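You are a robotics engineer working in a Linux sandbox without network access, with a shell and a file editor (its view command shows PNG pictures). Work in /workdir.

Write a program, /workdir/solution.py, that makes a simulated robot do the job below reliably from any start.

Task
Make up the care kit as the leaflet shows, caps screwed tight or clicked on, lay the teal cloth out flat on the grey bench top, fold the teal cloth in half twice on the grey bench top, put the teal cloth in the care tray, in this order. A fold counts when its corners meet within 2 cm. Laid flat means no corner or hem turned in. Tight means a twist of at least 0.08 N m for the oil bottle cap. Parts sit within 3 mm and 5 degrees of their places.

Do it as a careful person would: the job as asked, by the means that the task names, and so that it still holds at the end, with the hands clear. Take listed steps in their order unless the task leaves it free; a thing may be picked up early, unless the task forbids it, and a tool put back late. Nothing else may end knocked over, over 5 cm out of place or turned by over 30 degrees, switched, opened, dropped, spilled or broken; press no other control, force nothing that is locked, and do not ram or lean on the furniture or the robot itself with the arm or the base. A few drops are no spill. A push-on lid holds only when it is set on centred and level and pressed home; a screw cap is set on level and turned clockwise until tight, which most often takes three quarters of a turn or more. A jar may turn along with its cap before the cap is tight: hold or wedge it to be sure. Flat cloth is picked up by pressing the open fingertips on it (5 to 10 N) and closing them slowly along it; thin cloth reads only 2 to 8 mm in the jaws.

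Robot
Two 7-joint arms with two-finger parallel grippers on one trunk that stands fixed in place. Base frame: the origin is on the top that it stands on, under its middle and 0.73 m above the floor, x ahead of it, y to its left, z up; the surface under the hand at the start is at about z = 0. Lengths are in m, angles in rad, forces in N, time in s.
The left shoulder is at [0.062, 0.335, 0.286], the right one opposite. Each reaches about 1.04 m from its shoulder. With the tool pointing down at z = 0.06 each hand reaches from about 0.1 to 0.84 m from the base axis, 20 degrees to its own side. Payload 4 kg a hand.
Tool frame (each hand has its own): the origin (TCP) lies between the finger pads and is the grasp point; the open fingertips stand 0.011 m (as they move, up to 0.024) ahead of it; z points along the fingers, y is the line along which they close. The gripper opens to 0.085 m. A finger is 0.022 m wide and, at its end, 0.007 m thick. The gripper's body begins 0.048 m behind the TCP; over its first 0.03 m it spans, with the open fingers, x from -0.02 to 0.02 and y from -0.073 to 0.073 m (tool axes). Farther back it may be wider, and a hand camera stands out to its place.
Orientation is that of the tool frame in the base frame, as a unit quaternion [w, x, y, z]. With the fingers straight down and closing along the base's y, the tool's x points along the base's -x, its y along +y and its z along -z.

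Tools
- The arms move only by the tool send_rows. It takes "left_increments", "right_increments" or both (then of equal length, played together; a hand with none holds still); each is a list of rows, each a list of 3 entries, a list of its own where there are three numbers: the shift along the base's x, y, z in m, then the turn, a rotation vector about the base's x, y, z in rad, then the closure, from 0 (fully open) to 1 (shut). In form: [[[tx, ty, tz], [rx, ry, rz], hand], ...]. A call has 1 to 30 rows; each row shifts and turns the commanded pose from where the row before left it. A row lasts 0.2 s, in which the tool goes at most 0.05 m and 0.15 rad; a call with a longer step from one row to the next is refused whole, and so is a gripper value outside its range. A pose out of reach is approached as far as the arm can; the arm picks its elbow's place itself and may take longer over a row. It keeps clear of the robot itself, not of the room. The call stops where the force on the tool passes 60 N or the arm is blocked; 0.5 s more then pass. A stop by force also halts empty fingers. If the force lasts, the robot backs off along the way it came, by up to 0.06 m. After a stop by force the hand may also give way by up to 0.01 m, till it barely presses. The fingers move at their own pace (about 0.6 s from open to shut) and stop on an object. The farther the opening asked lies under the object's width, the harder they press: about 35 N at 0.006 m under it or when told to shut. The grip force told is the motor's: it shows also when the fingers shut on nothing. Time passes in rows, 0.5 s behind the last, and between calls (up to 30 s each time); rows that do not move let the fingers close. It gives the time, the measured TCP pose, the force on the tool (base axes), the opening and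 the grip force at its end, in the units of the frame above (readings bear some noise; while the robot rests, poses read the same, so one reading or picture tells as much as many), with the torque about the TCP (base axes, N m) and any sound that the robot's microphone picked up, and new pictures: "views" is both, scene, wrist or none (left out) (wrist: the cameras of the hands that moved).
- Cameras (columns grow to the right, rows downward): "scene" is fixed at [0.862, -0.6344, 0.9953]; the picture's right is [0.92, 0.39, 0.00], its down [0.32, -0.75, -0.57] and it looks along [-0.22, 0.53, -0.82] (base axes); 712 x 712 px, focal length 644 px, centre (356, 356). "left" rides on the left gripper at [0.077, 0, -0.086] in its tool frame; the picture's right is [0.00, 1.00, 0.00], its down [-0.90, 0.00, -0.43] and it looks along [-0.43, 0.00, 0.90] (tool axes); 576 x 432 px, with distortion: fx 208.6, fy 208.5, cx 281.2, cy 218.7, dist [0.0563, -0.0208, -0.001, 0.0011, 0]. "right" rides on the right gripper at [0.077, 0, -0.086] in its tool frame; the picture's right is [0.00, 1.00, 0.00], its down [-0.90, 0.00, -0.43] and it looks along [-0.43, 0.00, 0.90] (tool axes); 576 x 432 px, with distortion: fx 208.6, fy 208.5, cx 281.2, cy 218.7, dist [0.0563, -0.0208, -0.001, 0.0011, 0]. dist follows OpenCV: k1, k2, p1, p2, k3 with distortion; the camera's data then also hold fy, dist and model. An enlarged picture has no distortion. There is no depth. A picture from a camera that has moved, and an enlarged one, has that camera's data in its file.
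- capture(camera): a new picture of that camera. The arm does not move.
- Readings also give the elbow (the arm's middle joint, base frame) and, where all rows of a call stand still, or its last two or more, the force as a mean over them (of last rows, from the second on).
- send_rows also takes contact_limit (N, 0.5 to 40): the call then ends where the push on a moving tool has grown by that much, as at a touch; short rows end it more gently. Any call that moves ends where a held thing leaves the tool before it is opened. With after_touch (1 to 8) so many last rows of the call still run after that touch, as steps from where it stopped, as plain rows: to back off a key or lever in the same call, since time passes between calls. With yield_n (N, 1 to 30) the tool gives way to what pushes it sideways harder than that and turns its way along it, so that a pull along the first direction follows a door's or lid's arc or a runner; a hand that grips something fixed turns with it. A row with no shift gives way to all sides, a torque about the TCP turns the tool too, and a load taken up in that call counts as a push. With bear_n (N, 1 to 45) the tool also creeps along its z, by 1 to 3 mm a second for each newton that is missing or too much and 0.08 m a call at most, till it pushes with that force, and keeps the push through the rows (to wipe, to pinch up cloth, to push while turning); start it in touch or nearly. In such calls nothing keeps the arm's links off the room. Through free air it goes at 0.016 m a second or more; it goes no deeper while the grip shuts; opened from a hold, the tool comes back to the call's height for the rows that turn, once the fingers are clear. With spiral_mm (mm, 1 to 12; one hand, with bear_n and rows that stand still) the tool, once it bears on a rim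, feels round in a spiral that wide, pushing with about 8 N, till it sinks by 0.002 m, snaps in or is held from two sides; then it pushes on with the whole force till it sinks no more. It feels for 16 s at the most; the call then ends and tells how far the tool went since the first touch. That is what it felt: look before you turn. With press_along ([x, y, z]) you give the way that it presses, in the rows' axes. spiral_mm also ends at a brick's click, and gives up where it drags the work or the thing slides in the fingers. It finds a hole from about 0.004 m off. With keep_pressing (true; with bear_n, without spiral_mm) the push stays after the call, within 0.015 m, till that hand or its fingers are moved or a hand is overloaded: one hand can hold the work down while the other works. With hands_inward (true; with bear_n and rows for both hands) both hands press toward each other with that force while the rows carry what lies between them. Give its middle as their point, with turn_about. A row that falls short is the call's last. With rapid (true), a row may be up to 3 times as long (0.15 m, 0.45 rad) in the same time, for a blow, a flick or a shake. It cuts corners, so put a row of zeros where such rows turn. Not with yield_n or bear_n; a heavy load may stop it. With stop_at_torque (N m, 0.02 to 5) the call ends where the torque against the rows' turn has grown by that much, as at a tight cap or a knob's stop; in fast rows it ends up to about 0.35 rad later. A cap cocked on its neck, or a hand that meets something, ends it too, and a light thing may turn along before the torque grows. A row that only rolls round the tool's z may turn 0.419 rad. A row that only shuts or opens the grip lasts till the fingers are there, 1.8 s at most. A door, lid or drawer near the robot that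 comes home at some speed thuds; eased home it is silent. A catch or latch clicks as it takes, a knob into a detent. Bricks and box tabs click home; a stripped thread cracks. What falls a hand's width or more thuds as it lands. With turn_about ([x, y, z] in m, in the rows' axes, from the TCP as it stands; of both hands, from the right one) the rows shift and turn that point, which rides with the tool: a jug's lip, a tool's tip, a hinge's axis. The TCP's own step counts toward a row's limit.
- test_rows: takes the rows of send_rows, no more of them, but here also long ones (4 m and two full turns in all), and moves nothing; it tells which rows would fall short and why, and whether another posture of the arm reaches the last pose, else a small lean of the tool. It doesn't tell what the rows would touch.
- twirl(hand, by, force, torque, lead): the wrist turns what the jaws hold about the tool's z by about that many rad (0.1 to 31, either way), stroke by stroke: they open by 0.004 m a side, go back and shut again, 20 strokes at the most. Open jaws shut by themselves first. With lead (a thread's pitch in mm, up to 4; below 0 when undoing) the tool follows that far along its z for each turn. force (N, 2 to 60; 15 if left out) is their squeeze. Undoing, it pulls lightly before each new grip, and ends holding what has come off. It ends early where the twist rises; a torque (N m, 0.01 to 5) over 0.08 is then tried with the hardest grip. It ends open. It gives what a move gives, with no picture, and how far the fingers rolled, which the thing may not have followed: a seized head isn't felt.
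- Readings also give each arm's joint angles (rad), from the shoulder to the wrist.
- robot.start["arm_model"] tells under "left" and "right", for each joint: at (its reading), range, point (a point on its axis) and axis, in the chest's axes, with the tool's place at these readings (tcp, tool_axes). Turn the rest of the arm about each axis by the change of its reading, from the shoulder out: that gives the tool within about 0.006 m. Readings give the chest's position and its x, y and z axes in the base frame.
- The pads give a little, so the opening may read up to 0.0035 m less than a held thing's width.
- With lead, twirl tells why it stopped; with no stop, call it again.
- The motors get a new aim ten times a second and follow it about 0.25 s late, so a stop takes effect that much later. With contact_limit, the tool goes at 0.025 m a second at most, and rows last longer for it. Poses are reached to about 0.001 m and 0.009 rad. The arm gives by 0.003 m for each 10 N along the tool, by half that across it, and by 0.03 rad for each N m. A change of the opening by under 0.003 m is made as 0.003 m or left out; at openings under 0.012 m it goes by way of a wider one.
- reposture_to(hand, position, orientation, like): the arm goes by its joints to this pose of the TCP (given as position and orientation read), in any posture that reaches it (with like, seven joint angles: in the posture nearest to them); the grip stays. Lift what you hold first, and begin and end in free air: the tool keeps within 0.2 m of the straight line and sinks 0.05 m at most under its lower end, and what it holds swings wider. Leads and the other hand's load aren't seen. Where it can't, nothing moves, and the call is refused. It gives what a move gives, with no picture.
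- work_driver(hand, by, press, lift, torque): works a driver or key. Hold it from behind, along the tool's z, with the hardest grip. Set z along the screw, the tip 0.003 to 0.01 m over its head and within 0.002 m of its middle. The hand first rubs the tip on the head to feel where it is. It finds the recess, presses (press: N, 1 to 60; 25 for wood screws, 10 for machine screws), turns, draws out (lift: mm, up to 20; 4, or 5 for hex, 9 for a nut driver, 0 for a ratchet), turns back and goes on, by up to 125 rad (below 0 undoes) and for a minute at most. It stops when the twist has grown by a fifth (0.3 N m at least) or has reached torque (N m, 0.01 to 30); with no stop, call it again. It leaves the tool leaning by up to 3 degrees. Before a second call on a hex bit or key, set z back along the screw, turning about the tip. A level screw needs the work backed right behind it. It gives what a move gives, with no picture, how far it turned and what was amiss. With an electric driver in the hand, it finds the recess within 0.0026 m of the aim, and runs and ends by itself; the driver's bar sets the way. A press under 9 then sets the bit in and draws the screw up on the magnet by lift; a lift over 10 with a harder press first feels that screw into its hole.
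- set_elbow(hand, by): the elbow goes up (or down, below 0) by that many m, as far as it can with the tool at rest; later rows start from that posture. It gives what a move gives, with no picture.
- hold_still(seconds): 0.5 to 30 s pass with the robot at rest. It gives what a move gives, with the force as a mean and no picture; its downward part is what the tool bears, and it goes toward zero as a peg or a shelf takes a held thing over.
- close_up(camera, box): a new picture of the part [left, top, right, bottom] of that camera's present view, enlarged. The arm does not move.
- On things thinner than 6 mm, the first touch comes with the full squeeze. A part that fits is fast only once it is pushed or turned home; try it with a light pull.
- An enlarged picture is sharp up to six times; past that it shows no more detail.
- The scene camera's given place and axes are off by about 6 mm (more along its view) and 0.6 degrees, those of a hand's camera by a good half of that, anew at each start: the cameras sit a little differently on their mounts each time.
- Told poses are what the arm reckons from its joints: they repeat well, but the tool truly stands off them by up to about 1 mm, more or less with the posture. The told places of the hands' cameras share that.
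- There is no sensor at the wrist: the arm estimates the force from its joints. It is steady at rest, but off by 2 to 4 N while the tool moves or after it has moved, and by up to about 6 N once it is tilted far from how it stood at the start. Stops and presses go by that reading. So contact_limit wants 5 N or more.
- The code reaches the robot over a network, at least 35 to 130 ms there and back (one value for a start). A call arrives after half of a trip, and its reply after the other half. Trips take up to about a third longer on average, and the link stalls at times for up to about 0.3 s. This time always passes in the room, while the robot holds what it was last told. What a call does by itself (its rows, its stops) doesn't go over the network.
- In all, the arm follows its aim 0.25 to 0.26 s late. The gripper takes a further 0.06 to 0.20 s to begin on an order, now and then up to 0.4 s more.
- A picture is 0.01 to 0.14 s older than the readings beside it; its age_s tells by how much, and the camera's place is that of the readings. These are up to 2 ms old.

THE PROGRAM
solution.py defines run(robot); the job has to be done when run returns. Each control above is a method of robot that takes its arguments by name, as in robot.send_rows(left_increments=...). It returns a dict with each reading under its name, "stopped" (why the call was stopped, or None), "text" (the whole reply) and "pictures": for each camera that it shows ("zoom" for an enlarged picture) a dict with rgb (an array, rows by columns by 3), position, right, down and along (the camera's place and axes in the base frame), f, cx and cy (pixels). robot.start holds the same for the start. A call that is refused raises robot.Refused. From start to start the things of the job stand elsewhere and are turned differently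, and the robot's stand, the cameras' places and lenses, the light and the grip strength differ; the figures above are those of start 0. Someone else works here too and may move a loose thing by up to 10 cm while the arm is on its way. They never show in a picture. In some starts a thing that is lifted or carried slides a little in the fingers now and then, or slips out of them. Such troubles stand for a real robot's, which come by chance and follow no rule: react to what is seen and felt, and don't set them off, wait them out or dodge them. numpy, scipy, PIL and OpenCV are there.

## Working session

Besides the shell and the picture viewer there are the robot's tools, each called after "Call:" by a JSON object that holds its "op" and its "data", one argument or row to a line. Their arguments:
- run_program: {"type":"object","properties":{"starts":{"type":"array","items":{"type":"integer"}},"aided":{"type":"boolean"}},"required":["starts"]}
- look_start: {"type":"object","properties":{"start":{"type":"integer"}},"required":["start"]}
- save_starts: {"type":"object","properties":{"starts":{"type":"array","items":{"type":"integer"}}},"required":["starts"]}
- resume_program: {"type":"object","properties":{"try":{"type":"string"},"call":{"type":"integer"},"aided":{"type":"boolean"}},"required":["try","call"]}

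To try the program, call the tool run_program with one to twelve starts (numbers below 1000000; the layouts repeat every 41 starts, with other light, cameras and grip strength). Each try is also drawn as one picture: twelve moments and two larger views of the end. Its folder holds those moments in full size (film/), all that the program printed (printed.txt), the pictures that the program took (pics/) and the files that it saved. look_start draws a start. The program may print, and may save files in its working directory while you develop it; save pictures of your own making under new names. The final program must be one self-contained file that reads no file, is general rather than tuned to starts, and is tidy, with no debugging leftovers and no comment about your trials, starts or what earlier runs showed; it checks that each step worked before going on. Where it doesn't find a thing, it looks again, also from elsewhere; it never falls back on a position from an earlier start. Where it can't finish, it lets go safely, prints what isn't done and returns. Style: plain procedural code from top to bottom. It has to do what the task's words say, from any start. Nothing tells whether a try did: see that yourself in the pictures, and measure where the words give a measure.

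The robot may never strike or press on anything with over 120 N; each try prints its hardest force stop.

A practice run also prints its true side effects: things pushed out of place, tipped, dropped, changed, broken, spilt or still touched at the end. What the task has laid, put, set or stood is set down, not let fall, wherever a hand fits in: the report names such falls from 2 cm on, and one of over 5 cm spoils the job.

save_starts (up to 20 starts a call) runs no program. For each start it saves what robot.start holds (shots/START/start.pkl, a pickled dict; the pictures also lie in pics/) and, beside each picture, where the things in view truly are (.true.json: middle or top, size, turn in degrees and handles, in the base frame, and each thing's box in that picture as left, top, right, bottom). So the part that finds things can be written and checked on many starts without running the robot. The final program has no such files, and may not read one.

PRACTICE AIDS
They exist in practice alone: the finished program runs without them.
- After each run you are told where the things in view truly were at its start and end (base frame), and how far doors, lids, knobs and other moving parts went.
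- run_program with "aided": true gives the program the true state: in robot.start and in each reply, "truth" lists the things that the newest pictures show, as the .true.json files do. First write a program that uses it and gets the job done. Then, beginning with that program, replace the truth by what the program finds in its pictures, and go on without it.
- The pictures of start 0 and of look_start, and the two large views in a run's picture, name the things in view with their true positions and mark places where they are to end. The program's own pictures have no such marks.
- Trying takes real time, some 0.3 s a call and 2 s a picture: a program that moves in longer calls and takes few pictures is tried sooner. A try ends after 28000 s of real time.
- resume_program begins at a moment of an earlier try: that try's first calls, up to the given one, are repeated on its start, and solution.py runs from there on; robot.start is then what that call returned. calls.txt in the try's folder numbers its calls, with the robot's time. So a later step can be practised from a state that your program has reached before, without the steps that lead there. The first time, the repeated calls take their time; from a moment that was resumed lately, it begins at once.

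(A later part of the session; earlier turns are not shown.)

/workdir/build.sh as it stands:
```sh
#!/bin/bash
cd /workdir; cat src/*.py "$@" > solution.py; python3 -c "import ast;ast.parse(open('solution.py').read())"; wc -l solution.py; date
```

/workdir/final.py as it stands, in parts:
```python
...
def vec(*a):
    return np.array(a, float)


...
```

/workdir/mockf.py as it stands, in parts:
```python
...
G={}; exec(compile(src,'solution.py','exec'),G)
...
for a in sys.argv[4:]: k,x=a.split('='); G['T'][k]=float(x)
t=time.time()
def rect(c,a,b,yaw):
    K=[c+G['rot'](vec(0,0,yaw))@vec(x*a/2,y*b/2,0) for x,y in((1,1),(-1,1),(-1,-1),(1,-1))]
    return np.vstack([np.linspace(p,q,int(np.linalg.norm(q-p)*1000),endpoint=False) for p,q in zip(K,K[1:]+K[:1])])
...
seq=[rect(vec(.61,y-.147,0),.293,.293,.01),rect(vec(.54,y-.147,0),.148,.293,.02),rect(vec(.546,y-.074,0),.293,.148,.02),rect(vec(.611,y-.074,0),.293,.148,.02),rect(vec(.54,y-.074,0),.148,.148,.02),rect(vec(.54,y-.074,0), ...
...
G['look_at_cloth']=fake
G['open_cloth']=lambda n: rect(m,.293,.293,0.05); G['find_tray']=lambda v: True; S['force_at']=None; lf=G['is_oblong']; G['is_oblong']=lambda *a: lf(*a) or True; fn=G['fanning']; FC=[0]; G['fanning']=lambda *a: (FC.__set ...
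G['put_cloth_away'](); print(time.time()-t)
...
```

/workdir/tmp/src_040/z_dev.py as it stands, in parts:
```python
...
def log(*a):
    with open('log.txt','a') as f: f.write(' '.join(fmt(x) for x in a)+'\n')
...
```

```bash
cd /workdir && ./build.sh >/dev/null; sed -i "s/0.03 if FC\[0\] in (1,2,5) else 0.005/0.03 if FC[0] in BAD else 0.005/; s/^t=time.time()$/t=time.time(); BAD=()/" mockf.py; cat >> mockf.py <<'E'
for P,loose,layers in ((rect(vec(.54,y-.147,0),.148,.293,.02),[vec(.46,y,0),vec(.46,y-.29,0)],2),(rect(vec(.54,y-.074,0),.148,.148,.02),[vec(.46,y-.15,0)],4)):
    seq[:]=[P,P]; FC[0]=0; BAD=(1,2) if layers==2 else (1,); open('log.txt','w'); print('neat',G['neatened'](loose,layers,0) is not None); os.system('grep -E "^(BRUSH|FAN|FOLDED)" log.txt | cut -c1-170 | head -12')
E
python3 mockf.py 1.57 0.54 0.28 2>&1 | grep -v "  mv" | tail -45; ./build.sh exp_drop.py
```

```text
SLIDE -2.3806 [0.6308, -0.0253, 0.0] [0.6918, -0.0879, 0.0] ((True 0.244 0.0) (True 0.244 0.0) (True 0.2465 0.1047)) [-177.6194, 182.3806]
CLAMP [[0.7545, 0.0398, 0.003], [0.7565, -0.2104, 0.003]] (0.6701 0.6958)
GAPS (0.0029 0.0029) ([0.0, 0.0, 0.0] [0.0, 0.0, 0.0])
FOLD [[0.7545, 0.0398, 0.003], [0.7565, -0.2104, 0.003]] [[0.4705, 0.0434, 0.013], [0.4745, -0.2074, 0.013]] (0.0052 0.011)
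FOLDED 0.5051 [0.0015, 0.0015, -0.0, 0.0] 0.0
SLIDE 92.6473 [0.5497, -0.0885, 0.0] [0.548, -0.0154, 0.0] ((True 0.183 0.0) (True 0.1814 0.0988) (True 0.1727 0.3)) [177.3527, -182.6473]
SLIDE 2.6473 [0.629, -0.008, 0.0] [0.6935, -0.011, 0.0] ((True False 0.0) (True False 0.0349) (True False 0.1396)) [177.3527]
CLAMP [[0.7545, 0.0417, 0.003], [0.7565, -0.0637, 0.003]] (0.6699 0.6935)
GAPS (0.0029 0.0029) ([0.0, 0.0, 0.0] [0.0, 0.0, 0.0])
FOLD [[0.7545, 0.0417, 0.003], [0.7565, -0.0637, 0.003]] [[0.471, 0.0389, 0.015], [0.475, -0.0669, 0.015]] (0.0111 0.013)
FOLDED 0.2551 [0.0015, 0.0015, 0.0015, 0.0015] 0.0
SLIDE 91.8902 [0.5437, -0.0244, 0.0] [0.697, -0.0154, 0.0] ((True False 0.0) (True False 0.0) (True False 0.1396)) [268.1098]
CLAMP [[0.7545, 0.0402, 0.003], [0.7565, -0.0653, 0.003]] (0.6701 0.6935)
GAPS (0.0029 0.0029) ([0.0, 0.0, 0.0] [0.0, 0.0, 0.0])
WAYSIN ((-0.9393 (0.65 0.65) -0.0008 0 0.0023 0.0569) (-0.8411 (0.55 0.55) -0.0008 0 0.0064 0.0359))
FOLDED 0.2551 [0.0015, 0.0015, 0.0015, 0.0015] 0.0
PEEL [0.6499, 0.2059, 0.0]
GAPS (0.0029) ([0.0, 0.0, 0.0]) 0.036 5
PEEL [0.5019, 0.206, 0.0]
GAPS (0.0029) ([0.0, 0.0, 0.0]) 0.036 5
PEEL [0.4689, -0.235, 0.0]
GAPS (0.0029) ([0.0, 0.0, 0.0]) 0.036 5
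PEEL [0.6155, -0.0865, 0.0]
GAPS (0.0029) ([0.0, 0.0, 0.0]) 0.036 5
FOLDED 0.5051 [0.0015, 0.0015, -0.0, 0.0] 0.0
FAN 0.03
FAN 0.03
BRUSH left [0.4631, 0.058, 0.003] 0.048 0.0054
BRUSH left [0.4689, -0.235, 0.003] 0.048 0.0054
FOLDED 0.5051 [0.0015, 0.0015, -0.0, 0.0] 0.0
FAN 0.005
FAN 0.005
FOLDED 0.2551 [0.0015, 0.0015, 0.0015, 0.0015] 0.0
FAN 0.03
BRUSH left [0.4675, -0.0895, 0.003] 0.048 0.0088
FOLDED 0.2551 [0.0015, 0.0015, 0.0015, 0.0015] 0.0
FAN 0.005
left limit 0.06 middle [ 0.548 -0.03   0.   ] 0.07806801795959473
3.9185101985931396
neat True
neat True
2306 solution.py
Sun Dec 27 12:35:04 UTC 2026
```

Call:
{"op": "run_program", "data": {
  "starts": [148,151,165,166,167,168,169,170,171,172,174,175],
  "aided": true
}}

```text
start 148: the program ran to its end; ended at 138 s after 95 calls; force stops 0; side effects: none; picture: runs/041_start148/film.png
truly, at the start (base frame, m): care tray middle [0.554, 0.339, 0.015], turned 91.0 degrees; beeswax tin middle [0.644, 0.518, 0.028], turned 90.0 degrees; wood soap bottle middle [0.56, 0.514, 0.054], turned 90.0 degrees; worktop oil bottle middle [0.476, 0.514, 0.061], turned 90.0 degrees; oil bottle cap middle [0.44, 0.577, 0.017], turned 58.0 degrees; soap bottle cap middle [0.615, 0.67, 0.01], turned 98.0 degrees; beeswax tin lid middle [0.527, 0.603, 0.015], turned 2.0 degrees; teal cloth middle [0.567, 0.066, 0.017], its own corners [[0.602, -0.056, 0.002], [0.595, 0.048, 0.001], [0.47, 0.14, 0.001], [0.519, 0.034, 0.001]], 23% lying open; grey bench top top [0.34, 0.162, 0.0], turned 90.0 degrees; care tray top [0.589, 0.339, 0.006], turned 91.0 degrees; worktop care leaflet middle [0.26, 0.162, 0.133], turned 90.0 degrees; care goods board middle [0.56, 0.55, 0.004], turned 90.0 degrees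; beige shorts middle [0.217, 0.605, 0.037], its own corners (two of the hem, then the upper outer ends) [[0.227, 0.656, 0.005], [0.107, 0.649, 0.005], [0.095, 0.54, 0.009], [0.244, 0.515, 0.007]], the middle of its top edge [0.14, 0.586, 0.005], 19% lying open; clothes tub middle [0.205, 0.611, 0.03], turned 180.0 degrees; laser bracket middle [0.76, 0.773, 0.311], slid to -0.0 (shut 0.0, open 0.16)
truly, at the end (base frame, m): care tray middle [0.554, 0.339, 0.015], turned 91.0 degrees; beeswax tin middle [0.644, 0.518, 0.028], turned 90.0 degrees; wood soap bottle middle [0.458, 0.332, 0.052], turned 90.0 degrees; worktop oil bottle middle [0.476, 0.514, 0.061], turned 90.0 degrees; oil bottle cap middle [0.44, 0.577, 0.017], turned 57.0 degrees; soap bottle cap middle [0.458, 0.332, 0.095], turned 45.0 degrees; beeswax tin lid middle [0.527, 0.603, 0.015], turned 2.0 degrees; teal cloth middle [0.567, 0.066, 0.017], its own corners [[0.602, -0.056, 0.002], [0.595, 0.048, 0.001], [0.47, 0.14, 0.001], [0.519, 0.034, 0.001]], 23% lying open; grey bench top top [0.34, 0.162, 0.0], turned 90.0 degrees; care tray top [0.589, 0.339, 0.006], turned 91.0 degrees; care goods board middle [0.56, 0.55, 0.004], turned 90.0 degrees; laser bracket middle [0.76, 0.773, 0.311], slid to -0.0 (shut 0.0, open 0.16); worktop care leaflet middle [0.26, 0.162, 0.133], turned 90.0 degrees
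truly, parts that move: laser bracket slides from 0 (shut) to 160 (open) mm: -0 at the start, -0 to -0 on the way, -0 at the end; laser pole crank turns from 0 (shut) to 2880 (open) degrees: -0 at the start, -0 to -0 on the way, -0 at the end; blue quick clamp release tab slides from 0 (shut) to 4 (open) mm: -0 at the start, -0 to -0 on the way, -0 at the end; blue quick clamp sliding jaw slides from 0 (shut) to 120 (open) mm: 70 at the start, 70 to 70 on the way, 70 at the end

start 151: the program ran to its end; ended at 539 s after 334 calls; force stops 0; side effects: none; picture: runs/041_start151/film.png
truly, at the start (base frame, m): care tray middle [0.551, 0.318, 0.015], turned 88.0 degrees; beeswax tin middle [0.63, 0.498, 0.028], turned -126.0 degrees; wood soap bottle middle [0.67, 0.572, 0.054], turned -144.0 degrees; worktop oil bottle middle [0.549, 0.48, 0.061], turned 180.0 degrees; oil bottle cap middle [0.432, 0.569, 0.015], turned -21.0 degrees; soap bottle cap middle [0.508, 0.67, 0.01], turned 21.0 degrees; beeswax tin lid middle [0.581, 0.669, 0.007], turned -134.0 degrees; teal cloth middle [0.466, 0.057, 0.017], its own corners [[0.505, -0.063, 0.002], [0.481, 0.052, 0.001], [0.354, 0.139, 0.012], [0.544, 0.06, 0.002]], 28% lying open; grey bench top top [0.34, 0.162, 0.0], turned 90.0 degrees; care tray top [0.586, 0.317, 0.006], turned 88.0 degrees; care goods board middle [0.56, 0.537, 0.004], turned 86.0 degrees; worktop care leaflet middle [0.26, 0.162, 0.133], turned 90.0 degrees; beige shorts middle [0.217, 0.605, 0.037], its own corners (two of the hem, then the upper outer ends) [[0.227, 0.656, 0.005], [0.107, 0.649, 0.005], [0.095, 0.54, 0.009], [0.244, 0.515, 0.007]], the middle of its top edge [0.14, 0.586, 0.005], 19% lying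 open; laser bracket middle [0.76, 0.773, 0.311], slid to -0.0 (shut 0.0, open 0.16); clothes tub middle [0.205, 0.611, 0.03], turned 180.0 degrees; blue quick clamp release tab middle [0.507, 0.991, 0.163], slid to -0.0 (shut 0.0, open 0.004)
truly, at the end (base frame, m): care tray middle [0.551, 0.318, 0.015], turned 88.0 degrees; beeswax tin middle [0.631, 0.499, 0.028], turned -126.0 degrees; wood soap bottle middle [0.455, 0.316, 0.052], turned 89.0 degrees; worktop oil bottle middle [0.556, 0.434, 0.044], turned 177.0 degrees; oil bottle cap middle [0.432, 0.57, 0.015], turned -21.0 degrees; soap bottle cap middle [0.59, 0.316, 0.019], turned -167.0 degrees; beeswax tin lid middle [0.581, 0.669, 0.007], turned -134.0 degrees; teal cloth middle [0.466, 0.057, 0.017], its own corners [[0.505, -0.063, 0.002], [0.481, 0.052, 0.001], [0.354, 0.139, 0.012], [0.544, 0.06, 0.002]], 28% lying open; grey bench top top [0.34, 0.162, 0.0], turned 90.0 degrees; care tray top [0.586, 0.317, 0.006], turned 88.0 degrees; care goods board middle [0.56, 0.538, 0.004], turned 86.0 degrees; worktop care leaflet middle [0.26, 0.162, 0.133], turned 90.0 degrees
truly, parts that move: laser bracket slides from 0 (shut) to 160 (open) mm: -0 at the start, -0 to -0 on the way, -0 at the end; blue quick clamp release tab slides from 0 (shut) to 4 (open) mm: -0 at the start, -0 to -0 on the way, -0 at the end; laser pole crank turns from 0 (shut) to 2880 (open) degrees: -0 at the start, -0 to -0 on the way, -0 at the end; blue quick clamp sliding jaw slides from 0 (shut) to 120 (open) mm: 70 at the start, 70 to 70 on the way, 70 at the end

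start 165: the program ran to its end; ended at 209 s after 138 calls; force stops 0; side effects: none; picture: runs/041_start165/film.png
truly, at the start (base frame, m): care tray middle [0.51, 0.302, 0.015], turned 3.0 degrees; beeswax tin middle [0.644, 0.518, 0.028], turned 90.0 degrees; wood soap bottle middle [0.543, 0.498, 0.054], turned 166.0 degrees; worktop oil bottle middle [0.402, 0.519, 0.05], turned -90.0 degrees; oil bottle cap middle [0.49, 0.476, 0.014], turned 15.0 degrees; soap bottle cap middle [0.587, 0.57, 0.018], turned -74.0 degrees; beeswax tin lid middle [0.566, 0.67, 0.007], turned 134.0 degrees; teal cloth middle [0.559, 0.095, 0.02], its own corners [[0.616, 0.002, 0.002], [0.604, 0.099, 0.007], [0.438, 0.151, 0.004], [0.611, 0.097, 0.008]], 17% lying open; grey bench top top [0.34, 0.162, 0.0], turned 90.0 degrees; care tray top [0.511, 0.267, 0.006], turned 3.0 degrees; worktop care leaflet middle [0.26, 0.162, 0.133], turned 90.0 degrees; care goods board middle [0.56, 0.55, 0.004], turned 90.0 degrees; beige shorts middle [0.217, 0.605, 0.037], its own corners (two of the hem, then the upper outer ends) [[0.226, 0.656, 0.005], [0.107, 0.649, 0.005], [0.094, 0.54, 0.009], [0.243, 0.515, 0.007]], the middle of its top edge [0.139, 0.586, 0.005], 19% lying open; clothes tub middle [0.204, 0.611, 0.03], turned 180.0 degrees
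truly, at the end (base frame, m): care tray middle [0.51, 0.302, 0.015], turned 3.0 degrees; beeswax tin middle [0.644, 0.518, 0.028], turned 90.0 degrees; wood soap bottle middle [0.499, 0.398, 0.052], turned -5.0 degrees; worktop oil bottle middle [0.402, 0.519, 0.05], turned -90.0 degrees; oil bottle cap middle [0.49, 0.476, 0.014], turned 15.0 degrees; soap bottle cap middle [0.499, 0.398, 0.095], turned 13.0 degrees; beeswax tin lid middle [0.566, 0.67, 0.007], turned 134.0 degrees; teal cloth middle [0.559, 0.095, 0.02], its own corners [[0.616, 0.002, 0.002], [0.604, 0.099, 0.007], [0.438, 0.151, 0.004], [0.611, 0.097, 0.008]], 17% lying open; grey bench top top [0.34, 0.162, 0.0], turned 90.0 degrees; care tray top [0.512, 0.267, 0.006], turned 3.0 degrees; care goods board middle [0.56, 0.55, 0.004], turned 90.0 degrees; laser bracket middle [0.76, 0.773, 0.311], slid to -0.0 (shut 0.0, open 0.16); worktop care leaflet middle [0.26, 0.162, 0.133], turned 90.0 degrees
truly, parts that move: laser bracket slides from 0 (shut) to 160 (open) mm: -0 at the start, -0 to -0 on the way, -0 at the end; laser pole crank turns from 0 (shut) to 2880 (open) degrees: -0 at the start, -0 to -0 on the way, -0 at the end; blue quick clamp release tab slides from 0 (shut) to 4 (open) mm: -0 at the start, -0 to -0 on the way, -0 at the end

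start 166: the program ran to its end; ended at 215 s after 139 calls; force stops 0; side effects: none; picture: runs/041_start166/film.png
truly, at the start (base frame, m): care tray middle [0.532, 0.308, 0.015], turned 91.0 degrees; beeswax tin middle [0.644, 0.468, 0.028], turned 90.0 degrees; wood soap bottle middle [0.56, 0.464, 0.054], turned 90.0 degrees; worktop oil bottle middle [0.492, 0.455, 0.061], turned 135.0 degrees; oil bottle cap middle [0.495, 0.531, 0.017], turned 126.0 degrees; soap bottle cap middle [0.502, 0.612, 0.01], turned 169.0 degrees; beeswax tin lid middle [0.623, 0.58, 0.012], turned 44.0 degrees; teal cloth middle [0.571, 0.004, 0.021], its own corners [[0.606, -0.1, 0.001], [0.588, -0.011, 0.002], [0.482, 0.106, 0.001], [0.61, -0.014, 0.035]], 19% lying open; grey bench top top [0.34, 0.113, 0.0], turned 90.0 degrees; care tray top [0.567, 0.308, 0.006], turned 91.0 degrees; worktop care leaflet middle [0.26, 0.112, 0.133], turned 90.0 degrees; care goods board middle [0.56, 0.5, 0.004], turned 90.0 degrees; laser bracket middle [0.76, 0.723, 0.311], slid to -0.0 (shut 0.0, open 0.16); beige shorts middle [0.217, 0.555, 0.037], its own corners (two of the hem, then the upper outer ends) [[0.226, 0.606, 0.005], [0.107, 0.599, 0.005], [0.094, 0.49, 0.009], [0.244, 0.465, 0.007]], the middle of its top edge [0.139, 0.536, 0.005], 19% lying open; blue quick clamp release tab middle [0.507, 0.941, 0.163], slid to -0.0 (shut 0.0, open 0.004); clothes tub middle [0.205, 0.561, 0.03], turned -180.0 degrees
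truly, at the end (base frame, m): care tray middle [0.533, 0.308, 0.015], turned 91.0 degrees; beeswax tin middle [0.644, 0.468, 0.028], turned 90.0 degrees; wood soap bottle middle [0.436, 0.301, 0.052], turned 87.0 degrees; worktop oil bottle middle [0.492, 0.455, 0.061], turned 135.0 degrees; oil bottle cap middle [0.495, 0.531, 0.017], turned 126.0 degrees; soap bottle cap middle [0.436, 0.301, 0.095], turned 127.0 degrees; beeswax tin lid middle [0.623, 0.58, 0.012], turned 44.0 degrees; teal cloth middle [0.571, 0.004, 0.021], its own corners [[0.606, -0.1, 0.001], [0.588, -0.011, 0.002], [0.482, 0.106, 0.001], [0.61, -0.014, 0.035]], 19% lying open; care tray top [0.568, 0.308, 0.006], turned 91.0 degrees; care goods board middle [0.56, 0.5, 0.004], turned 90.0 degrees; worktop care leaflet middle [0.26, 0.112, 0.133], turned 90.0 degrees; laser bracket middle [0.76, 0.723, 0.311], slid to -0.0 (shut 0.0, open 0.16)
truly, parts that move: laser bracket slides from 0 (shut) to 160 (open) mm: -0 at the start, -0 to -0 on the way, -0 at the end; blue quick clamp release tab slides from 0 (shut) to 4 (open) mm: -0 at the start, -0 to -0 on the way, -0 at the end; laser pole crank turns from 0 (shut) to 2880 (open) degrees: -0 at the start, -0 to -0 on the way, -0 at the end; blue quick clamp sliding jaw slides from 0 (shut) to 120 (open) mm: 70 at the start, 70 to 70 on the way, 70 at the end

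start 167: the program ran to its end; ended at 274 s after 177 calls; force stops 0; side effects: none; picture: runs/041_start167/film.png
truly, at the start (base frame, m): care tray middle [0.564, 0.303, 0.015], turned 98.0 degrees; beeswax tin middle [0.694, 0.55, 0.026], turned -91.0 degrees; wood soap bottle middle [0.56, 0.464, 0.054], turned 90.0 degrees; worktop oil bottle middle [0.476, 0.464, 0.061], turned 90.0 degrees; oil bottle cap middle [0.444, 0.518, 0.017], turned 32.0 degrees; soap bottle cap middle [0.614, 0.62, 0.01], turned -170.0 degrees; beeswax tin lid middle [0.528, 0.57, 0.013], turned -32.0 degrees; teal cloth middle [0.506, -0.011, 0.021], its own corners [[0.542, -0.131, 0.004], [0.509, -0.019, 0.001], [0.405, 0.068, 0.001], [0.566, -0.012, 0.011]], 21% lying open; grey bench top top [0.34, 0.112, 0.0], turned 90.0 degrees; care tray top [0.598, 0.308, 0.006], turned 98.0 degrees; care goods board middle [0.56, 0.5, 0.004], turned 90.0 degrees; worktop care leaflet middle [0.26, 0.112, 0.133], turned 90.0 degrees; beige shorts middle [0.217, 0.555, 0.037], its own corners (two of the hem, then the upper outer ends) [[0.227, 0.606, 0.005], [0.107, 0.599, 0.005], [0.095, 0.49, 0.009], [0.244, 0.465, 0.007]], the middle of its top edge [0.14, 0.536, 0.005], 19% lying open; laser bracket middle [0.76, 0.723, 0.311], slid to -0.0 (shut 0.0, open 0.16); clothes tub middle [0.205, 0.561, 0.03], turned 180.0 degrees; blue quick clamp middle [0.495, 0.934, 0.163], turned 90.0 degrees
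truly, at the end (base frame, m): care tray middle [0.564, 0.303, 0.015], turned 98.0 degrees; beeswax tin middle [0.694, 0.55, 0.026], turned -91.0 degrees; wood soap bottle middle [0.469, 0.284, 0.052], turned 92.0 degrees; worktop oil bottle middle [0.476, 0.464, 0.061], turned 90.0 degrees; oil bottle cap middle [0.444, 0.518, 0.017], turned 32.0 degrees; soap bottle cap middle [0.469, 0.284, 0.095], turned 157.0 degrees; beeswax tin lid middle [0.528, 0.57, 0.013], turned -32.0 degrees; teal cloth middle [0.506, -0.011, 0.021], its own corners [[0.542, -0.131, 0.004], [0.509, -0.019, 0.001], [0.405, 0.068, 0.001], [0.566, -0.012, 0.011]], 21% lying open; grey bench top top [0.34, 0.112, 0.0], turned 90.0 degrees; care tray top [0.598, 0.308, 0.006], turned 98.0 degrees; care goods board middle [0.56, 0.5, 0.004], turned 90.0 degrees; laser bracket middle [0.76, 0.723, 0.311], slid to -0.0 (shut 0.0, open 0.16); beige shorts middle [0.217, 0.555, 0.037], its own corners (two of the hem, then the upper outer ends) [[0.227, 0.606, 0.005], [0.107, 0.599, 0.005], [0.095, 0.49, 0.009], [0.244, 0.465, 0.007]], the middle of its top edge [0.14, 0.536, 0.005], 19% lying open
truly, parts that move: laser bracket slides from 0 (shut) to 160 (open) mm: -0 at the start, -0 to -0 on the way, -0 at the end; laser pole crank turns from 0 (shut) to 2880 (open) degrees: -0 at the start, -0 to -0 on the way, -0 at the end; blue quick clamp sliding jaw slides from 0 (shut) to 120 (open) mm: 70 at the start, 70 to 70 on the way, 70 at the end

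start 168: the program ran to its end; ended at 201 s after 116 calls; force stops 0; side effects: none; picture: runs/041_start168/film.png
truly, at the start (base frame, m): care tray middle [0.547, 0.289, 0.015], turned 79.0 degrees; beeswax tin middle [0.676, 0.497, 0.028], turned 47.0 degrees; wood soap bottle middle [0.524, 0.48, 0.054], turned 148.0 degrees; worktop oil bottle middle [0.399, 0.486, 0.055], turned 165.0 degrees; oil bottle cap middle [0.444, 0.542, 0.017], turned 168.0 degrees; soap bottle cap middle [0.565, 0.589, 0.01], turned -107.0 degrees; beeswax tin lid middle [0.635, 0.621, 0.007], turned -82.0 degrees; teal cloth middle [0.454, 0.006, 0.018], its own corners [[0.498, -0.106, 0.006], [0.486, -0.003, 0.001], [0.355, 0.081, 0.009], [0.433, -0.05, 0.038]], 25% lying open; grey bench top top [0.34, 0.112, 0.0], turned 90.0 degrees; care tray top [0.581, 0.283, 0.006], turned 79.0 degrees; pilot drill battery release button middle [0.272, 0.941, 0.191], slid to -0.0 (shut 0.0, open 0.004); cabinet screwdriver battery release button middle [0.14, 0.931, 0.191], slid to -0.0 (shut 0.0, open 0.004); pilot drill middle [0.269, 1.009, 0.288], turned 2.0 degrees; cabinet screwdriver middle [0.14, 0.986, 0.285], turned 0.0 degrees; pilot drill battery middle [0.27, 1.0, 0.176], turned 2.0 degrees; blue quick clamp middle [0.495, 0.934, 0.163], turned 90.0 degrees
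truly, at the end (base frame, m): care tray middle [0.547, 0.289, 0.015], turned 79.0 degrees; beeswax tin middle [0.676, 0.497, 0.028], turned 47.0 degrees; wood soap bottle middle [0.451, 0.303, 0.052], turned 41.0 degrees; worktop oil bottle middle [0.399, 0.486, 0.055], turned 165.0 degrees; oil bottle cap middle [0.444, 0.542, 0.017], turned 168.0 degrees; soap bottle cap middle [0.451, 0.303, 0.095], turned -178.0 degrees; beeswax tin lid middle [0.635, 0.621, 0.007], turned -82.0 degrees; teal cloth middle [0.454, 0.006, 0.018], its own corners [[0.498, -0.106, 0.006], [0.486, -0.003, 0.001], [0.355, 0.081, 0.009], [0.433, -0.05, 0.038]], 25% lying open; grey bench top top [0.34, 0.112, 0.0], turned 90.0 degrees; care tray top [0.581, 0.283, 0.006], turned 79.0 degrees; care goods board middle [0.556, 0.498, 0.004], turned 90.0 degrees; laser bracket middle [0.76, 0.723, 0.311], slid to -0.0 (shut 0.0, open 0.16); beige shorts middle [0.217, 0.555, 0.037], its own corners (two of the hem, then the upper outer ends) [[0.226, 0.606, 0.005], [0.106, 0.599, 0.005], [0.093, 0.49, 0.009], [0.243, 0.465, 0.007]], the middle of its top edge [0.139, 0.537, 0.005], 19% lying open
truly, parts that move: pilot drill battery release button slides from 0 (shut) to 4 (open) mm: -0 at the start, -0 to -0 on the way, -0 at the end; cabinet screwdriver battery release button slides from 0 (shut) to 4 (open) mm: -0 at the start, -0 to -0 on the way, -0 at the end; laser bracket slides from 0 (shut) to 160 (open) mm: -0 at the start, -0 to -0 on the way, -0 at the end; laser pole crank turns from 0 (shut) to 2880 (open) degrees: -0 at the start, -0 to -0 on the way, -0 at the end; blue quick clamp release tab slides from 0 (shut) to 4 (open) mm: -0 at the start, -0 to -0 on the way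, -0 at the end

start 169: the program ran to its end; ended at 208 s after 136 calls; force stops 0; side effects: none; picture: runs/041_start169/film.png
truly, at the start (base frame, m): care tray middle [0.534, 0.25, 0.015], turned 101.0 degrees; beeswax tin middle [0.697, 0.446, 0.026], turned 86.0 degrees; wood soap bottle middle [0.547, 0.444, 0.054], turned 148.0 degrees; worktop oil bottle middle [0.401, 0.467, 0.054], turned -114.0 degrees; oil bottle cap middle [0.449, 0.571, 0.014], turned -20.0 degrees; soap bottle cap middle [0.549, 0.612, 0.01], turned 23.0 degrees; beeswax tin lid middle [0.526, 0.541, 0.015], turned 91.0 degrees; teal cloth middle [0.479, -0.003, 0.016], its own corners [[0.531, -0.113, 0.004], [0.513, -0.013, 0.001], [0.389, 0.047, 0.001], [0.424, -0.035, 0.006]], 25% lying open; grey bench top top [0.34, 0.112, 0.0], turned 90.0 degrees; care tray top [0.568, 0.257, 0.006], turned 101.0 degrees; worktop care leaflet middle [0.26, 0.112, 0.133], turned 90.0 degrees; care goods board middle [0.56, 0.5, 0.004], turned 90.0 degrees; beige shorts middle [0.217, 0.555, 0.037], its own corners (two of the hem, then the upper outer ends) [[0.226, 0.606, 0.005], [0.106, 0.599, 0.005], [0.093, 0.49, 0.009], [0.243, 0.465, 0.007]], the middle of its top edge [0.138, 0.537, 0.005], 19% lying open; clothes tub middle [0.205, 0.561, 0.03], turned 180.0 degrees; laser bracket middle [0.76, 0.723, 0.311], slid to -0.0 (shut 0.0, open 0.16)
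truly, at the end (base frame, m): care tray middle [0.534, 0.25, 0.015], turned 101.0 degrees; beeswax tin middle [0.697, 0.446, 0.026], turned 86.0 degrees; wood soap bottle middle [0.439, 0.226, 0.052], turned 102.0 degrees; worktop oil bottle middle [0.401, 0.467, 0.054], turned -114.0 degrees; oil bottle cap middle [0.449, 0.571, 0.014], turned -20.0 degrees; soap bottle cap middle [0.439, 0.226, 0.095], turned -23.0 degrees; beeswax tin lid middle [0.526, 0.541, 0.015], turned 91.0 degrees; teal cloth middle [0.479, -0.003, 0.016], its own corners [[0.531, -0.113, 0.004], [0.513, -0.013, 0.001], [0.389, 0.047, 0.001], [0.424, -0.035, 0.006]], 25% lying open; grey bench top top [0.34, 0.112, 0.0], turned 90.0 degrees; care tray top [0.568, 0.257, 0.006], turned 101.0 degrees; care goods board middle [0.56, 0.5, 0.004], turned 90.0 degrees; worktop care leaflet middle [0.26, 0.112, 0.133], turned 90.0 degrees; laser bracket middle [0.76, 0.723, 0.311], slid to -0.0 (shut 0.0, open 0.16)
truly, parts that move: laser bracket slides from 0 (shut) to 160 (open) mm: -0 at the start, -0 to -0 on the way, -0 at the end; laser pole crank turns from 0 (shut) to 2880 (open) degrees: -0 at the start, -0 to -0 on the way, -0 at the end; blue quick clamp release tab slides from 0 (shut) to 4 (open) mm: -0 at the start, -0 to -0 on the way, -0 at the end; blue quick clamp sliding jaw slides from 0 (shut) to 120 (open) mm: 70 at the start, 70 to 70 on the way, 70 at the end

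start 170: the program ran to its end; ended at 217 s after 140 calls; force stops 0; side effects: none; picture: runs/041_start170/film.png
truly, at the start (base frame, m): care tray middle [0.565, 0.266, 0.015], turned 81.0 degrees; beeswax tin middle [0.698, 0.479, 0.026], turned 78.0 degrees; wood soap bottle middle [0.566, 0.442, 0.054], turned -159.0 degrees; worktop oil bottle middle [0.401, 0.467, 0.054], turned -12.0 degrees; oil bottle cap middle [0.466, 0.534, 0.017], turned 45.0 degrees; soap bottle cap middle [0.526, 0.544, 0.018], turned -31.0 degrees; beeswax tin lid middle [0.633, 0.587, 0.011], turned 16.0 degrees; teal cloth middle [0.567, 0.026, 0.016], its own corners [[0.6, -0.09, 0.003], [0.59, 0.004, 0.001], [0.478, 0.131, 0.001], [0.566, -0.004, 0.04]], 21% lying open; grey bench top top [0.34, 0.113, 0.0], turned 90.0 degrees; care tray top [0.6, 0.26, 0.006], turned 81.0 degrees; care goods board middle [0.56, 0.5, 0.004], turned 90.0 degrees; worktop care leaflet middle [0.26, 0.112, 0.133], turned 90.0 degrees; beige shorts middle [0.216, 0.555, 0.037], its own corners (two of the hem, then the upper outer ends) [[0.226, 0.606, 0.005], [0.106, 0.599, 0.005], [0.093, 0.49, 0.009], [0.243, 0.465, 0.007]], the middle of its top edge [0.138, 0.537, 0.005], 19% lying open; laser bracket middle [0.76, 0.723, 0.311], slid to -0.0 (shut 0.0, open 0.16); clothes tub middle [0.204, 0.561, 0.03], turned 180.0 degrees
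truly, at the end (base frame, m): care tray middle [0.565, 0.266, 0.015], turned 81.0 degrees; beeswax tin middle [0.698, 0.479, 0.026], turned 78.0 degrees; wood soap bottle middle [0.469, 0.275, 0.052], turned 84.0 degrees; worktop oil bottle middle [0.401, 0.467, 0.054], turned -12.0 degrees; oil bottle cap middle [0.466, 0.534, 0.017], turned 45.0 degrees; soap bottle cap middle [0.469, 0.275, 0.095], turned 82.0 degrees; beeswax tin lid middle [0.633, 0.587, 0.011], turned 16.0 degrees; teal cloth middle [0.567, 0.026, 0.016], its own corners [[0.6, -0.09, 0.003], [0.59, 0.004, 0.001], [0.478, 0.131, 0.001], [0.566, -0.004, 0.04]], 21% lying open; grey bench top top [0.34, 0.113, 0.0], turned 90.0 degrees; care tray top [0.6, 0.26, 0.006], turned 81.0 degrees; care goods board middle [0.56, 0.5, 0.004], turned 90.0 degrees; laser bracket middle [0.76, 0.723, 0.311], slid to -0.0 (shut 0.0, open 0.16); beige shorts middle [0.216, 0.555, 0.037], its own corners (two of the hem, then the upper outer ends) [[0.226, 0.606, 0.005], [0.106, 0.599, 0.005], [0.093, 0.49, 0.009], [0.243, 0.465, 0.007]], the middle of its top edge [0.138, 0.537, 0.005], 19% lying open
truly, parts that move: laser bracket slides from 0 (shut) to 160 (open) mm: -0 at the start, -0 to -0 on the way, -0 at the end; laser pole crank turns from 0 (shut) to 2880 (open) degrees: -0 at the start, -0 to -0 on the way, -0 at the end; blue quick clamp release tab slides from 0 (shut) to 4 (open) mm: -0 at the start, -0 to -0 on the way, -0 at the end

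start 171: the program ran to its end; ended at 268 s after 163 calls; force stops 0; side effects: care soap is still touched; picture: runs/041_start171/film.png
truly, at the start (base frame, m): care tray middle [0.522, 0.293, 0.015], turned 90.0 degrees; beeswax tin middle [0.696, 0.457, 0.026], turned -31.0 degrees; wood soap bottle middle [0.56, 0.464, 0.054], turned 90.0 degrees; worktop oil bottle middle [0.476, 0.464, 0.061], turned 90.0 degrees; oil bottle cap middle [0.476, 0.538, 0.017], turned 90.0 degrees; soap bottle cap middle [0.536, 0.602, 0.01], turned 90.0 degrees; beeswax tin lid middle [0.624, 0.617, 0.007], turned 33.0 degrees; teal cloth middle [0.499, 0.015, 0.018], its own corners [[0.541, -0.095, 0.001], [0.521, 0.005, 0.002], [0.387, 0.109, 0.001], [0.567, 0.026, 0.01]], 23% lying open; grey bench top top [0.34, 0.113, 0.0], turned 90.0 degrees; care tray top [0.557, 0.293, 0.006], turned 90.0 degrees; pilot drill battery release button middle [0.271, 0.941, 0.191], slid to -0.0 (shut 0.0, open 0.004); cabinet screwdriver battery release button middle [0.14, 0.931, 0.191], slid to -0.0 (shut 0.0, open 0.004); pilot drill middle [0.269, 1.009, 0.288], turned 2.0 degrees; cabinet screwdriver middle [0.14, 0.986, 0.285], turned 0.0 degrees; pilot drill battery middle [0.269, 1.0, 0.176], turned 2.0 degrees; worktop care leaflet middle [0.26, 0.112, 0.133], turned 90.0 degrees
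truly, at the end (base frame, m): care tray middle [0.522, 0.293, 0.015], turned 90.0 degrees; beeswax tin middle [0.696, 0.457, 0.026], turned -31.0 degrees; wood soap bottle middle [0.525, 0.5, 0.292], turned -3.0 degrees; worktop oil bottle middle [0.476, 0.464, 0.061], turned 90.0 degrees; oil bottle cap middle [0.476, 0.538, 0.017], turned 90.0 degrees; soap bottle cap middle [0.565, 0.282, 0.016], turned -127.0 degrees; beeswax tin lid middle [0.624, 0.617, 0.007], turned 33.0 degrees; teal cloth middle [0.499, 0.015, 0.018], its own corners [[0.541, -0.095, 0.001], [0.521, 0.005, 0.002], [0.387, 0.109, 0.001], [0.567, 0.026, 0.01]], 23% lying open; grey bench top top [0.34, 0.113, 0.0], turned 90.0 degrees; care tray top [0.557, 0.293, 0.006], turned 90.0 degrees; care goods board middle [0.56, 0.5, 0.004], turned 90.0 degrees; laser bracket middle [0.76, 0.723, 0.311], slid to -0.0 (shut 0.0, open 0.16); beige shorts middle [0.217, 0.555, 0.037], its own corners (two of the hem, then the upper outer ends) [[0.226, 0.606, 0.005], [0.107, 0.599, 0.005], [0.094, 0.49, 0.009], [0.244, 0.465, 0.007]], the middle of its top edge [0.139, 0.536, 0.005], 19% lying open; laser pole crank middle [0.822, 0.78, 0.2], turned to -0.0 degrees (shut 0.0, open 2880.0); worktop care leaflet middle [0.265, 0.097, 0.133], turned 84.0 degrees; clothes tub middle [0.205, 0.561, 0.03], turned -180.0 degrees
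truly, parts that move: pilot drill battery release button slides from 0 (shut) to 4 (open) mm: -0 at the start, -0 to -0 on the way, -0 at the end; cabinet screwdriver battery release button slides from 0 (shut) to 4 (open) mm: -0 at the start, -0 to -0 on the way, -0 at the end; laser bracket slides from 0 (shut) to 160 (open) mm: -0 at the start, -0 to -0 on the way, -0 at the end; laser pole crank turns from 0 (shut) to 2880 (open) degrees: -0 at the start, -0 to -0 on the way, -0 at the end; blue quick clamp sliding jaw slides from 0 (shut) to 120 (open) mm: 70 at the start, 70 to 70 on the way, 70 at the end

start 172: the program ran to its end; ended at 527 s after 304 calls; force stops 0; side effects: none; picture: runs/041_start172/film.png
truly, at the start (base frame, m): care tray middle [0.539, 0.219, 0.015], turned 31.0 degrees; beeswax tin middle [0.681, 0.454, 0.028], turned -71.0 degrees; wood soap bottle middle [0.605, 0.364, 0.018], turned 179.0 degrees; worktop oil bottle middle [0.476, 0.464, 0.061], turned 90.0 degrees; oil bottle cap middle [0.464, 0.522, 0.017], turned 176.0 degrees; soap bottle cap middle [0.562, 0.613, 0.01], turned -135.0 degrees; beeswax tin lid middle [0.637, 0.571, 0.013], turned -73.0 degrees; teal cloth middle [0.568, 0.038, 0.03], its own corners [[0.606, -0.072, 0.001], [0.582, 0.052, 0.001], [0.493, 0.162, 0.007], [0.615, 0.039, 0.02]], 19% lying open; grey bench top top [0.34, 0.112, 0.0], turned 90.0 degrees; care tray top [0.557, 0.189, 0.006], turned 31.0 degrees; worktop care leaflet middle [0.26, 0.112, 0.133], turned 90.0 degrees; care goods board middle [0.56, 0.5, 0.004], turned 90.0 degrees; beige shorts middle [0.217, 0.555, 0.037], its own corners (two of the hem, then the upper outer ends) [[0.227,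 0.606, 0.005], [0.107, 0.599, 0.005], [0.095, 0.49, 0.009], [0.244, 0.465, 0.007]], the middle of its top edge [0.14, 0.536, 0.005], 19% lying open
truly, at the end (base frame, m): care tray middle [0.539, 0.219, 0.015], turned 31.0 degrees; beeswax tin middle [0.681, 0.454, 0.028], turned -71.0 degrees; wood soap bottle middle [0.485, 0.3, 0.052], turned 32.0 degrees; worktop oil bottle middle [0.476, 0.464, 0.061], turned 90.0 degrees; oil bottle cap middle [0.464, 0.522, 0.017], turned 176.0 degrees; soap bottle cap middle [0.561, 0.187, 0.019], turned 180.0 degrees; beeswax tin lid middle [0.637, 0.571, 0.013], turned -73.0 degrees; teal cloth middle [0.567, 0.038, 0.029], its own corners [[0.606, -0.073, 0.001], [0.582, 0.052, 0.001], [0.493, 0.162, 0.009], [0.614, 0.04, 0.018]], 19% lying open; grey bench top top [0.34, 0.112, 0.0], turned 90.0 degrees; care tray top [0.557, 0.189, 0.006], turned 31.0 degrees; worktop care leaflet middle [0.261, 0.112, 0.133], turned 90.0 degrees; care goods board middle [0.56, 0.5, 0.004], turned 90.0 degrees
truly, parts that move: laser bracket slides from 0 (shut) to 160 (open) mm: -0 at the start, -0 to -0 on the way, -0 at the end; laser pole crank turns from 0 (shut) to 2880 (open) degrees: -0 at the start, -0 to -0 on the way, -0 at the end; blue quick clamp release tab slides from 0 (shut) to 4 (open) mm: -0 at the start, -0 to -0 on the way, -0 at the end; blue quick clamp sliding jaw slides from 0 (shut) to 120 (open) mm: 70 at the start, 70 to 70 on the way, 70 at the end

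start 174: the program ran to its end; ended at 255 s after 160 calls; force stops 0; side effects: none; picture: runs/041_start174/film.png
truly, at the start (base frame, m): care tray middle [0.54, 0.288, 0.015], turned 63.0 degrees; beeswax tin middle [0.671, 0.487, 0.028], turned 104.0 degrees; wood soap bottle middle [0.547, 0.495, 0.054], turned 35.0 degrees; worktop oil bottle middle [0.401, 0.506, 0.052], turned -91.0 degrees; oil bottle cap middle [0.429, 0.596, 0.014], turned -126.0 degrees; soap bottle cap middle [0.585, 0.589, 0.018], turned -153.0 degrees; beeswax tin lid middle [0.615, 0.667, 0.007], turned 3.0 degrees; teal cloth middle [0.499, 0.055, 0.018], its own corners [[0.555, -0.057, 0.005], [0.519, 0.048, 0.001], [0.397, 0.102, 0.001], [0.512, 0.039, 0.048]], 20% lying open; grey bench top top [0.34, 0.163, 0.0], turned 90.0 degrees; care tray top [0.571, 0.272, 0.006], turned 63.0 degrees; worktop care leaflet middle [0.26, 0.162, 0.133], turned 90.0 degrees; care goods board middle [0.559, 0.545, 0.004], turned 86.0 degrees; beige shorts middle [0.216, 0.605, 0.037], its own corners (two of the hem, then the upper outer ends) [[0.226, 0.656, 0.005], [0.105, 0.649, 0.005], [0.093, 0.54, 0.009], [0.243, 0.515, 0.007]], the middle of its top edge [0.138, 0.587, 0.005], 19% lying open; clothes tub middle [0.204, 0.611, 0.03], turned 180.0 degrees; laser bracket middle [0.76, 0.773, 0.311], slid to -0.0 (shut 0.0, open 0.16)
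truly, at the end (base frame, m): care tray middle [0.54, 0.288, 0.015], turned 63.0 degrees; beeswax tin middle [0.671, 0.487, 0.028], turned 104.0 degrees; wood soap bottle middle [0.451, 0.326, 0.052], turned 62.0 degrees; worktop oil bottle middle [0.401, 0.506, 0.052], turned -91.0 degrees; oil bottle cap middle [0.429, 0.596, 0.014], turned -126.0 degrees; soap bottle cap middle [0.451, 0.326, 0.095], turned 80.0 degrees; beeswax tin lid middle [0.615, 0.667, 0.007], turned 3.0 degrees; teal cloth middle [0.499, 0.055, 0.018], its own corners [[0.555, -0.057, 0.005], [0.519, 0.048, 0.001], [0.397, 0.102, 0.001], [0.512, 0.039, 0.048]], 20% lying open; grey bench top top [0.34, 0.163, 0.0], turned 90.0 degrees; care tray top [0.571, 0.272, 0.006], turned 63.0 degrees; care goods board middle [0.559, 0.545, 0.004], turned 86.0 degrees; worktop care leaflet middle [0.255, 0.163, 0.133], turned 89.0 degrees
truly, parts that move: laser bracket slides from 0 (shut) to 160 (open) mm: -0 at the start, -0 to -0 on the way, -0 at the end; laser pole crank turns from 0 (shut) to 2880 (open) degrees: -0 at the start, -0 to -0 on the way, -0 at the end; blue quick clamp release tab slides from 0 (shut) to 4 (open) mm: -0 at the start, -0 to -0 on the way, -0 at the end

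start 175: the program ran to its end; ended at 264 s after 159 calls; force stops 0; side effects: none; picture: runs/041_start175/film.png
truly, at the start (base frame, m): care tray middle [0.52, 0.302, 0.015], turned 89.0 degrees; beeswax tin middle [0.644, 0.468, 0.028], turned 90.0 degrees; wood soap bottle middle [0.527, 0.443, 0.054], turned 24.0 degrees; worktop oil bottle middle [0.466, 0.451, 0.061], turned -93.0 degrees; oil bottle cap middle [0.454, 0.559, 0.017], turned 8.0 degrees; soap bottle cap middle [0.549, 0.511, 0.018], turned 104.0 degrees; beeswax tin lid middle [0.527, 0.619, 0.007], turned -61.0 degrees; teal cloth middle [0.523, -0.009, 0.018], its own corners [[0.571, -0.114, 0.001], [0.532, -0.025, 0.003], [0.434, 0.071, 0.001], [0.485, -0.029, 0.001]], 22% lying open; grey bench top top [0.34, 0.113, 0.0], turned 90.0 degrees; care tray top [0.555, 0.301, 0.006], turned 89.0 degrees; worktop care leaflet middle [0.26, 0.112, 0.133], turned 90.0 degrees; care goods board middle [0.56, 0.5, 0.004], turned 90.0 degrees; beige shorts middle [0.217, 0.555, 0.037], its own corners (two of the hem, then the upper outer ends) [[0.226, 0.606, 0.005], [0.107, 0.599, 0.005], [0.094, 0.49, 0.009], [0.244, 0.465, 0.007]], the middle of its top edge [0.139, 0.536, 0.005], 19% lying open; clothes tub middle [0.205, 0.561, 0.03], turned -180.0 degrees
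truly, at the end (base frame, m): care tray middle [0.52, 0.302, 0.015], turned 89.0 degrees; beeswax tin middle [0.644, 0.468, 0.028], turned 90.0 degrees; wood soap bottle middle [0.424, 0.299, 0.052], turned 83.0 degrees; worktop oil bottle middle [0.466, 0.451, 0.061], turned -93.0 degrees; oil bottle cap middle [0.454, 0.559, 0.017], turned 8.0 degrees; soap bottle cap middle [0.424, 0.299, 0.095], turned 114.0 degrees; beeswax tin lid middle [0.527, 0.619, 0.007], turned -61.0 degrees; teal cloth middle [0.523, -0.009, 0.018], its own corners [[0.571, -0.114, 0.001], [0.532, -0.025, 0.003], [0.434, 0.071, 0.001], [0.485, -0.029, 0.001]], 22% lying open; grey bench top top [0.34, 0.113, 0.0], turned 90.0 degrees; care tray top [0.555, 0.301, 0.006], turned 89.0 degrees; care goods board middle [0.56, 0.5, 0.004], turned 90.0 degrees; worktop care leaflet middle [0.26, 0.112, 0.133], turned 90.0 degrees; laser bracket middle [0.76, 0.723, 0.311], slid to -0.0 (shut 0.0, open 0.16)
truly, parts that move: laser bracket slides from 0 (shut) to 160 (open) mm: -0 at the start, -0 to -0 on the way, -0 at the end; laser pole crank turns from 0 (shut) to 2880 (open) degrees: -0 at the start, -0 to -0 on the way, -0 at the end; blue quick clamp release tab slides from 0 (shut) to 4 (open) mm: -0 at the start, -0 to -0 on the way, -0 at the end
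```

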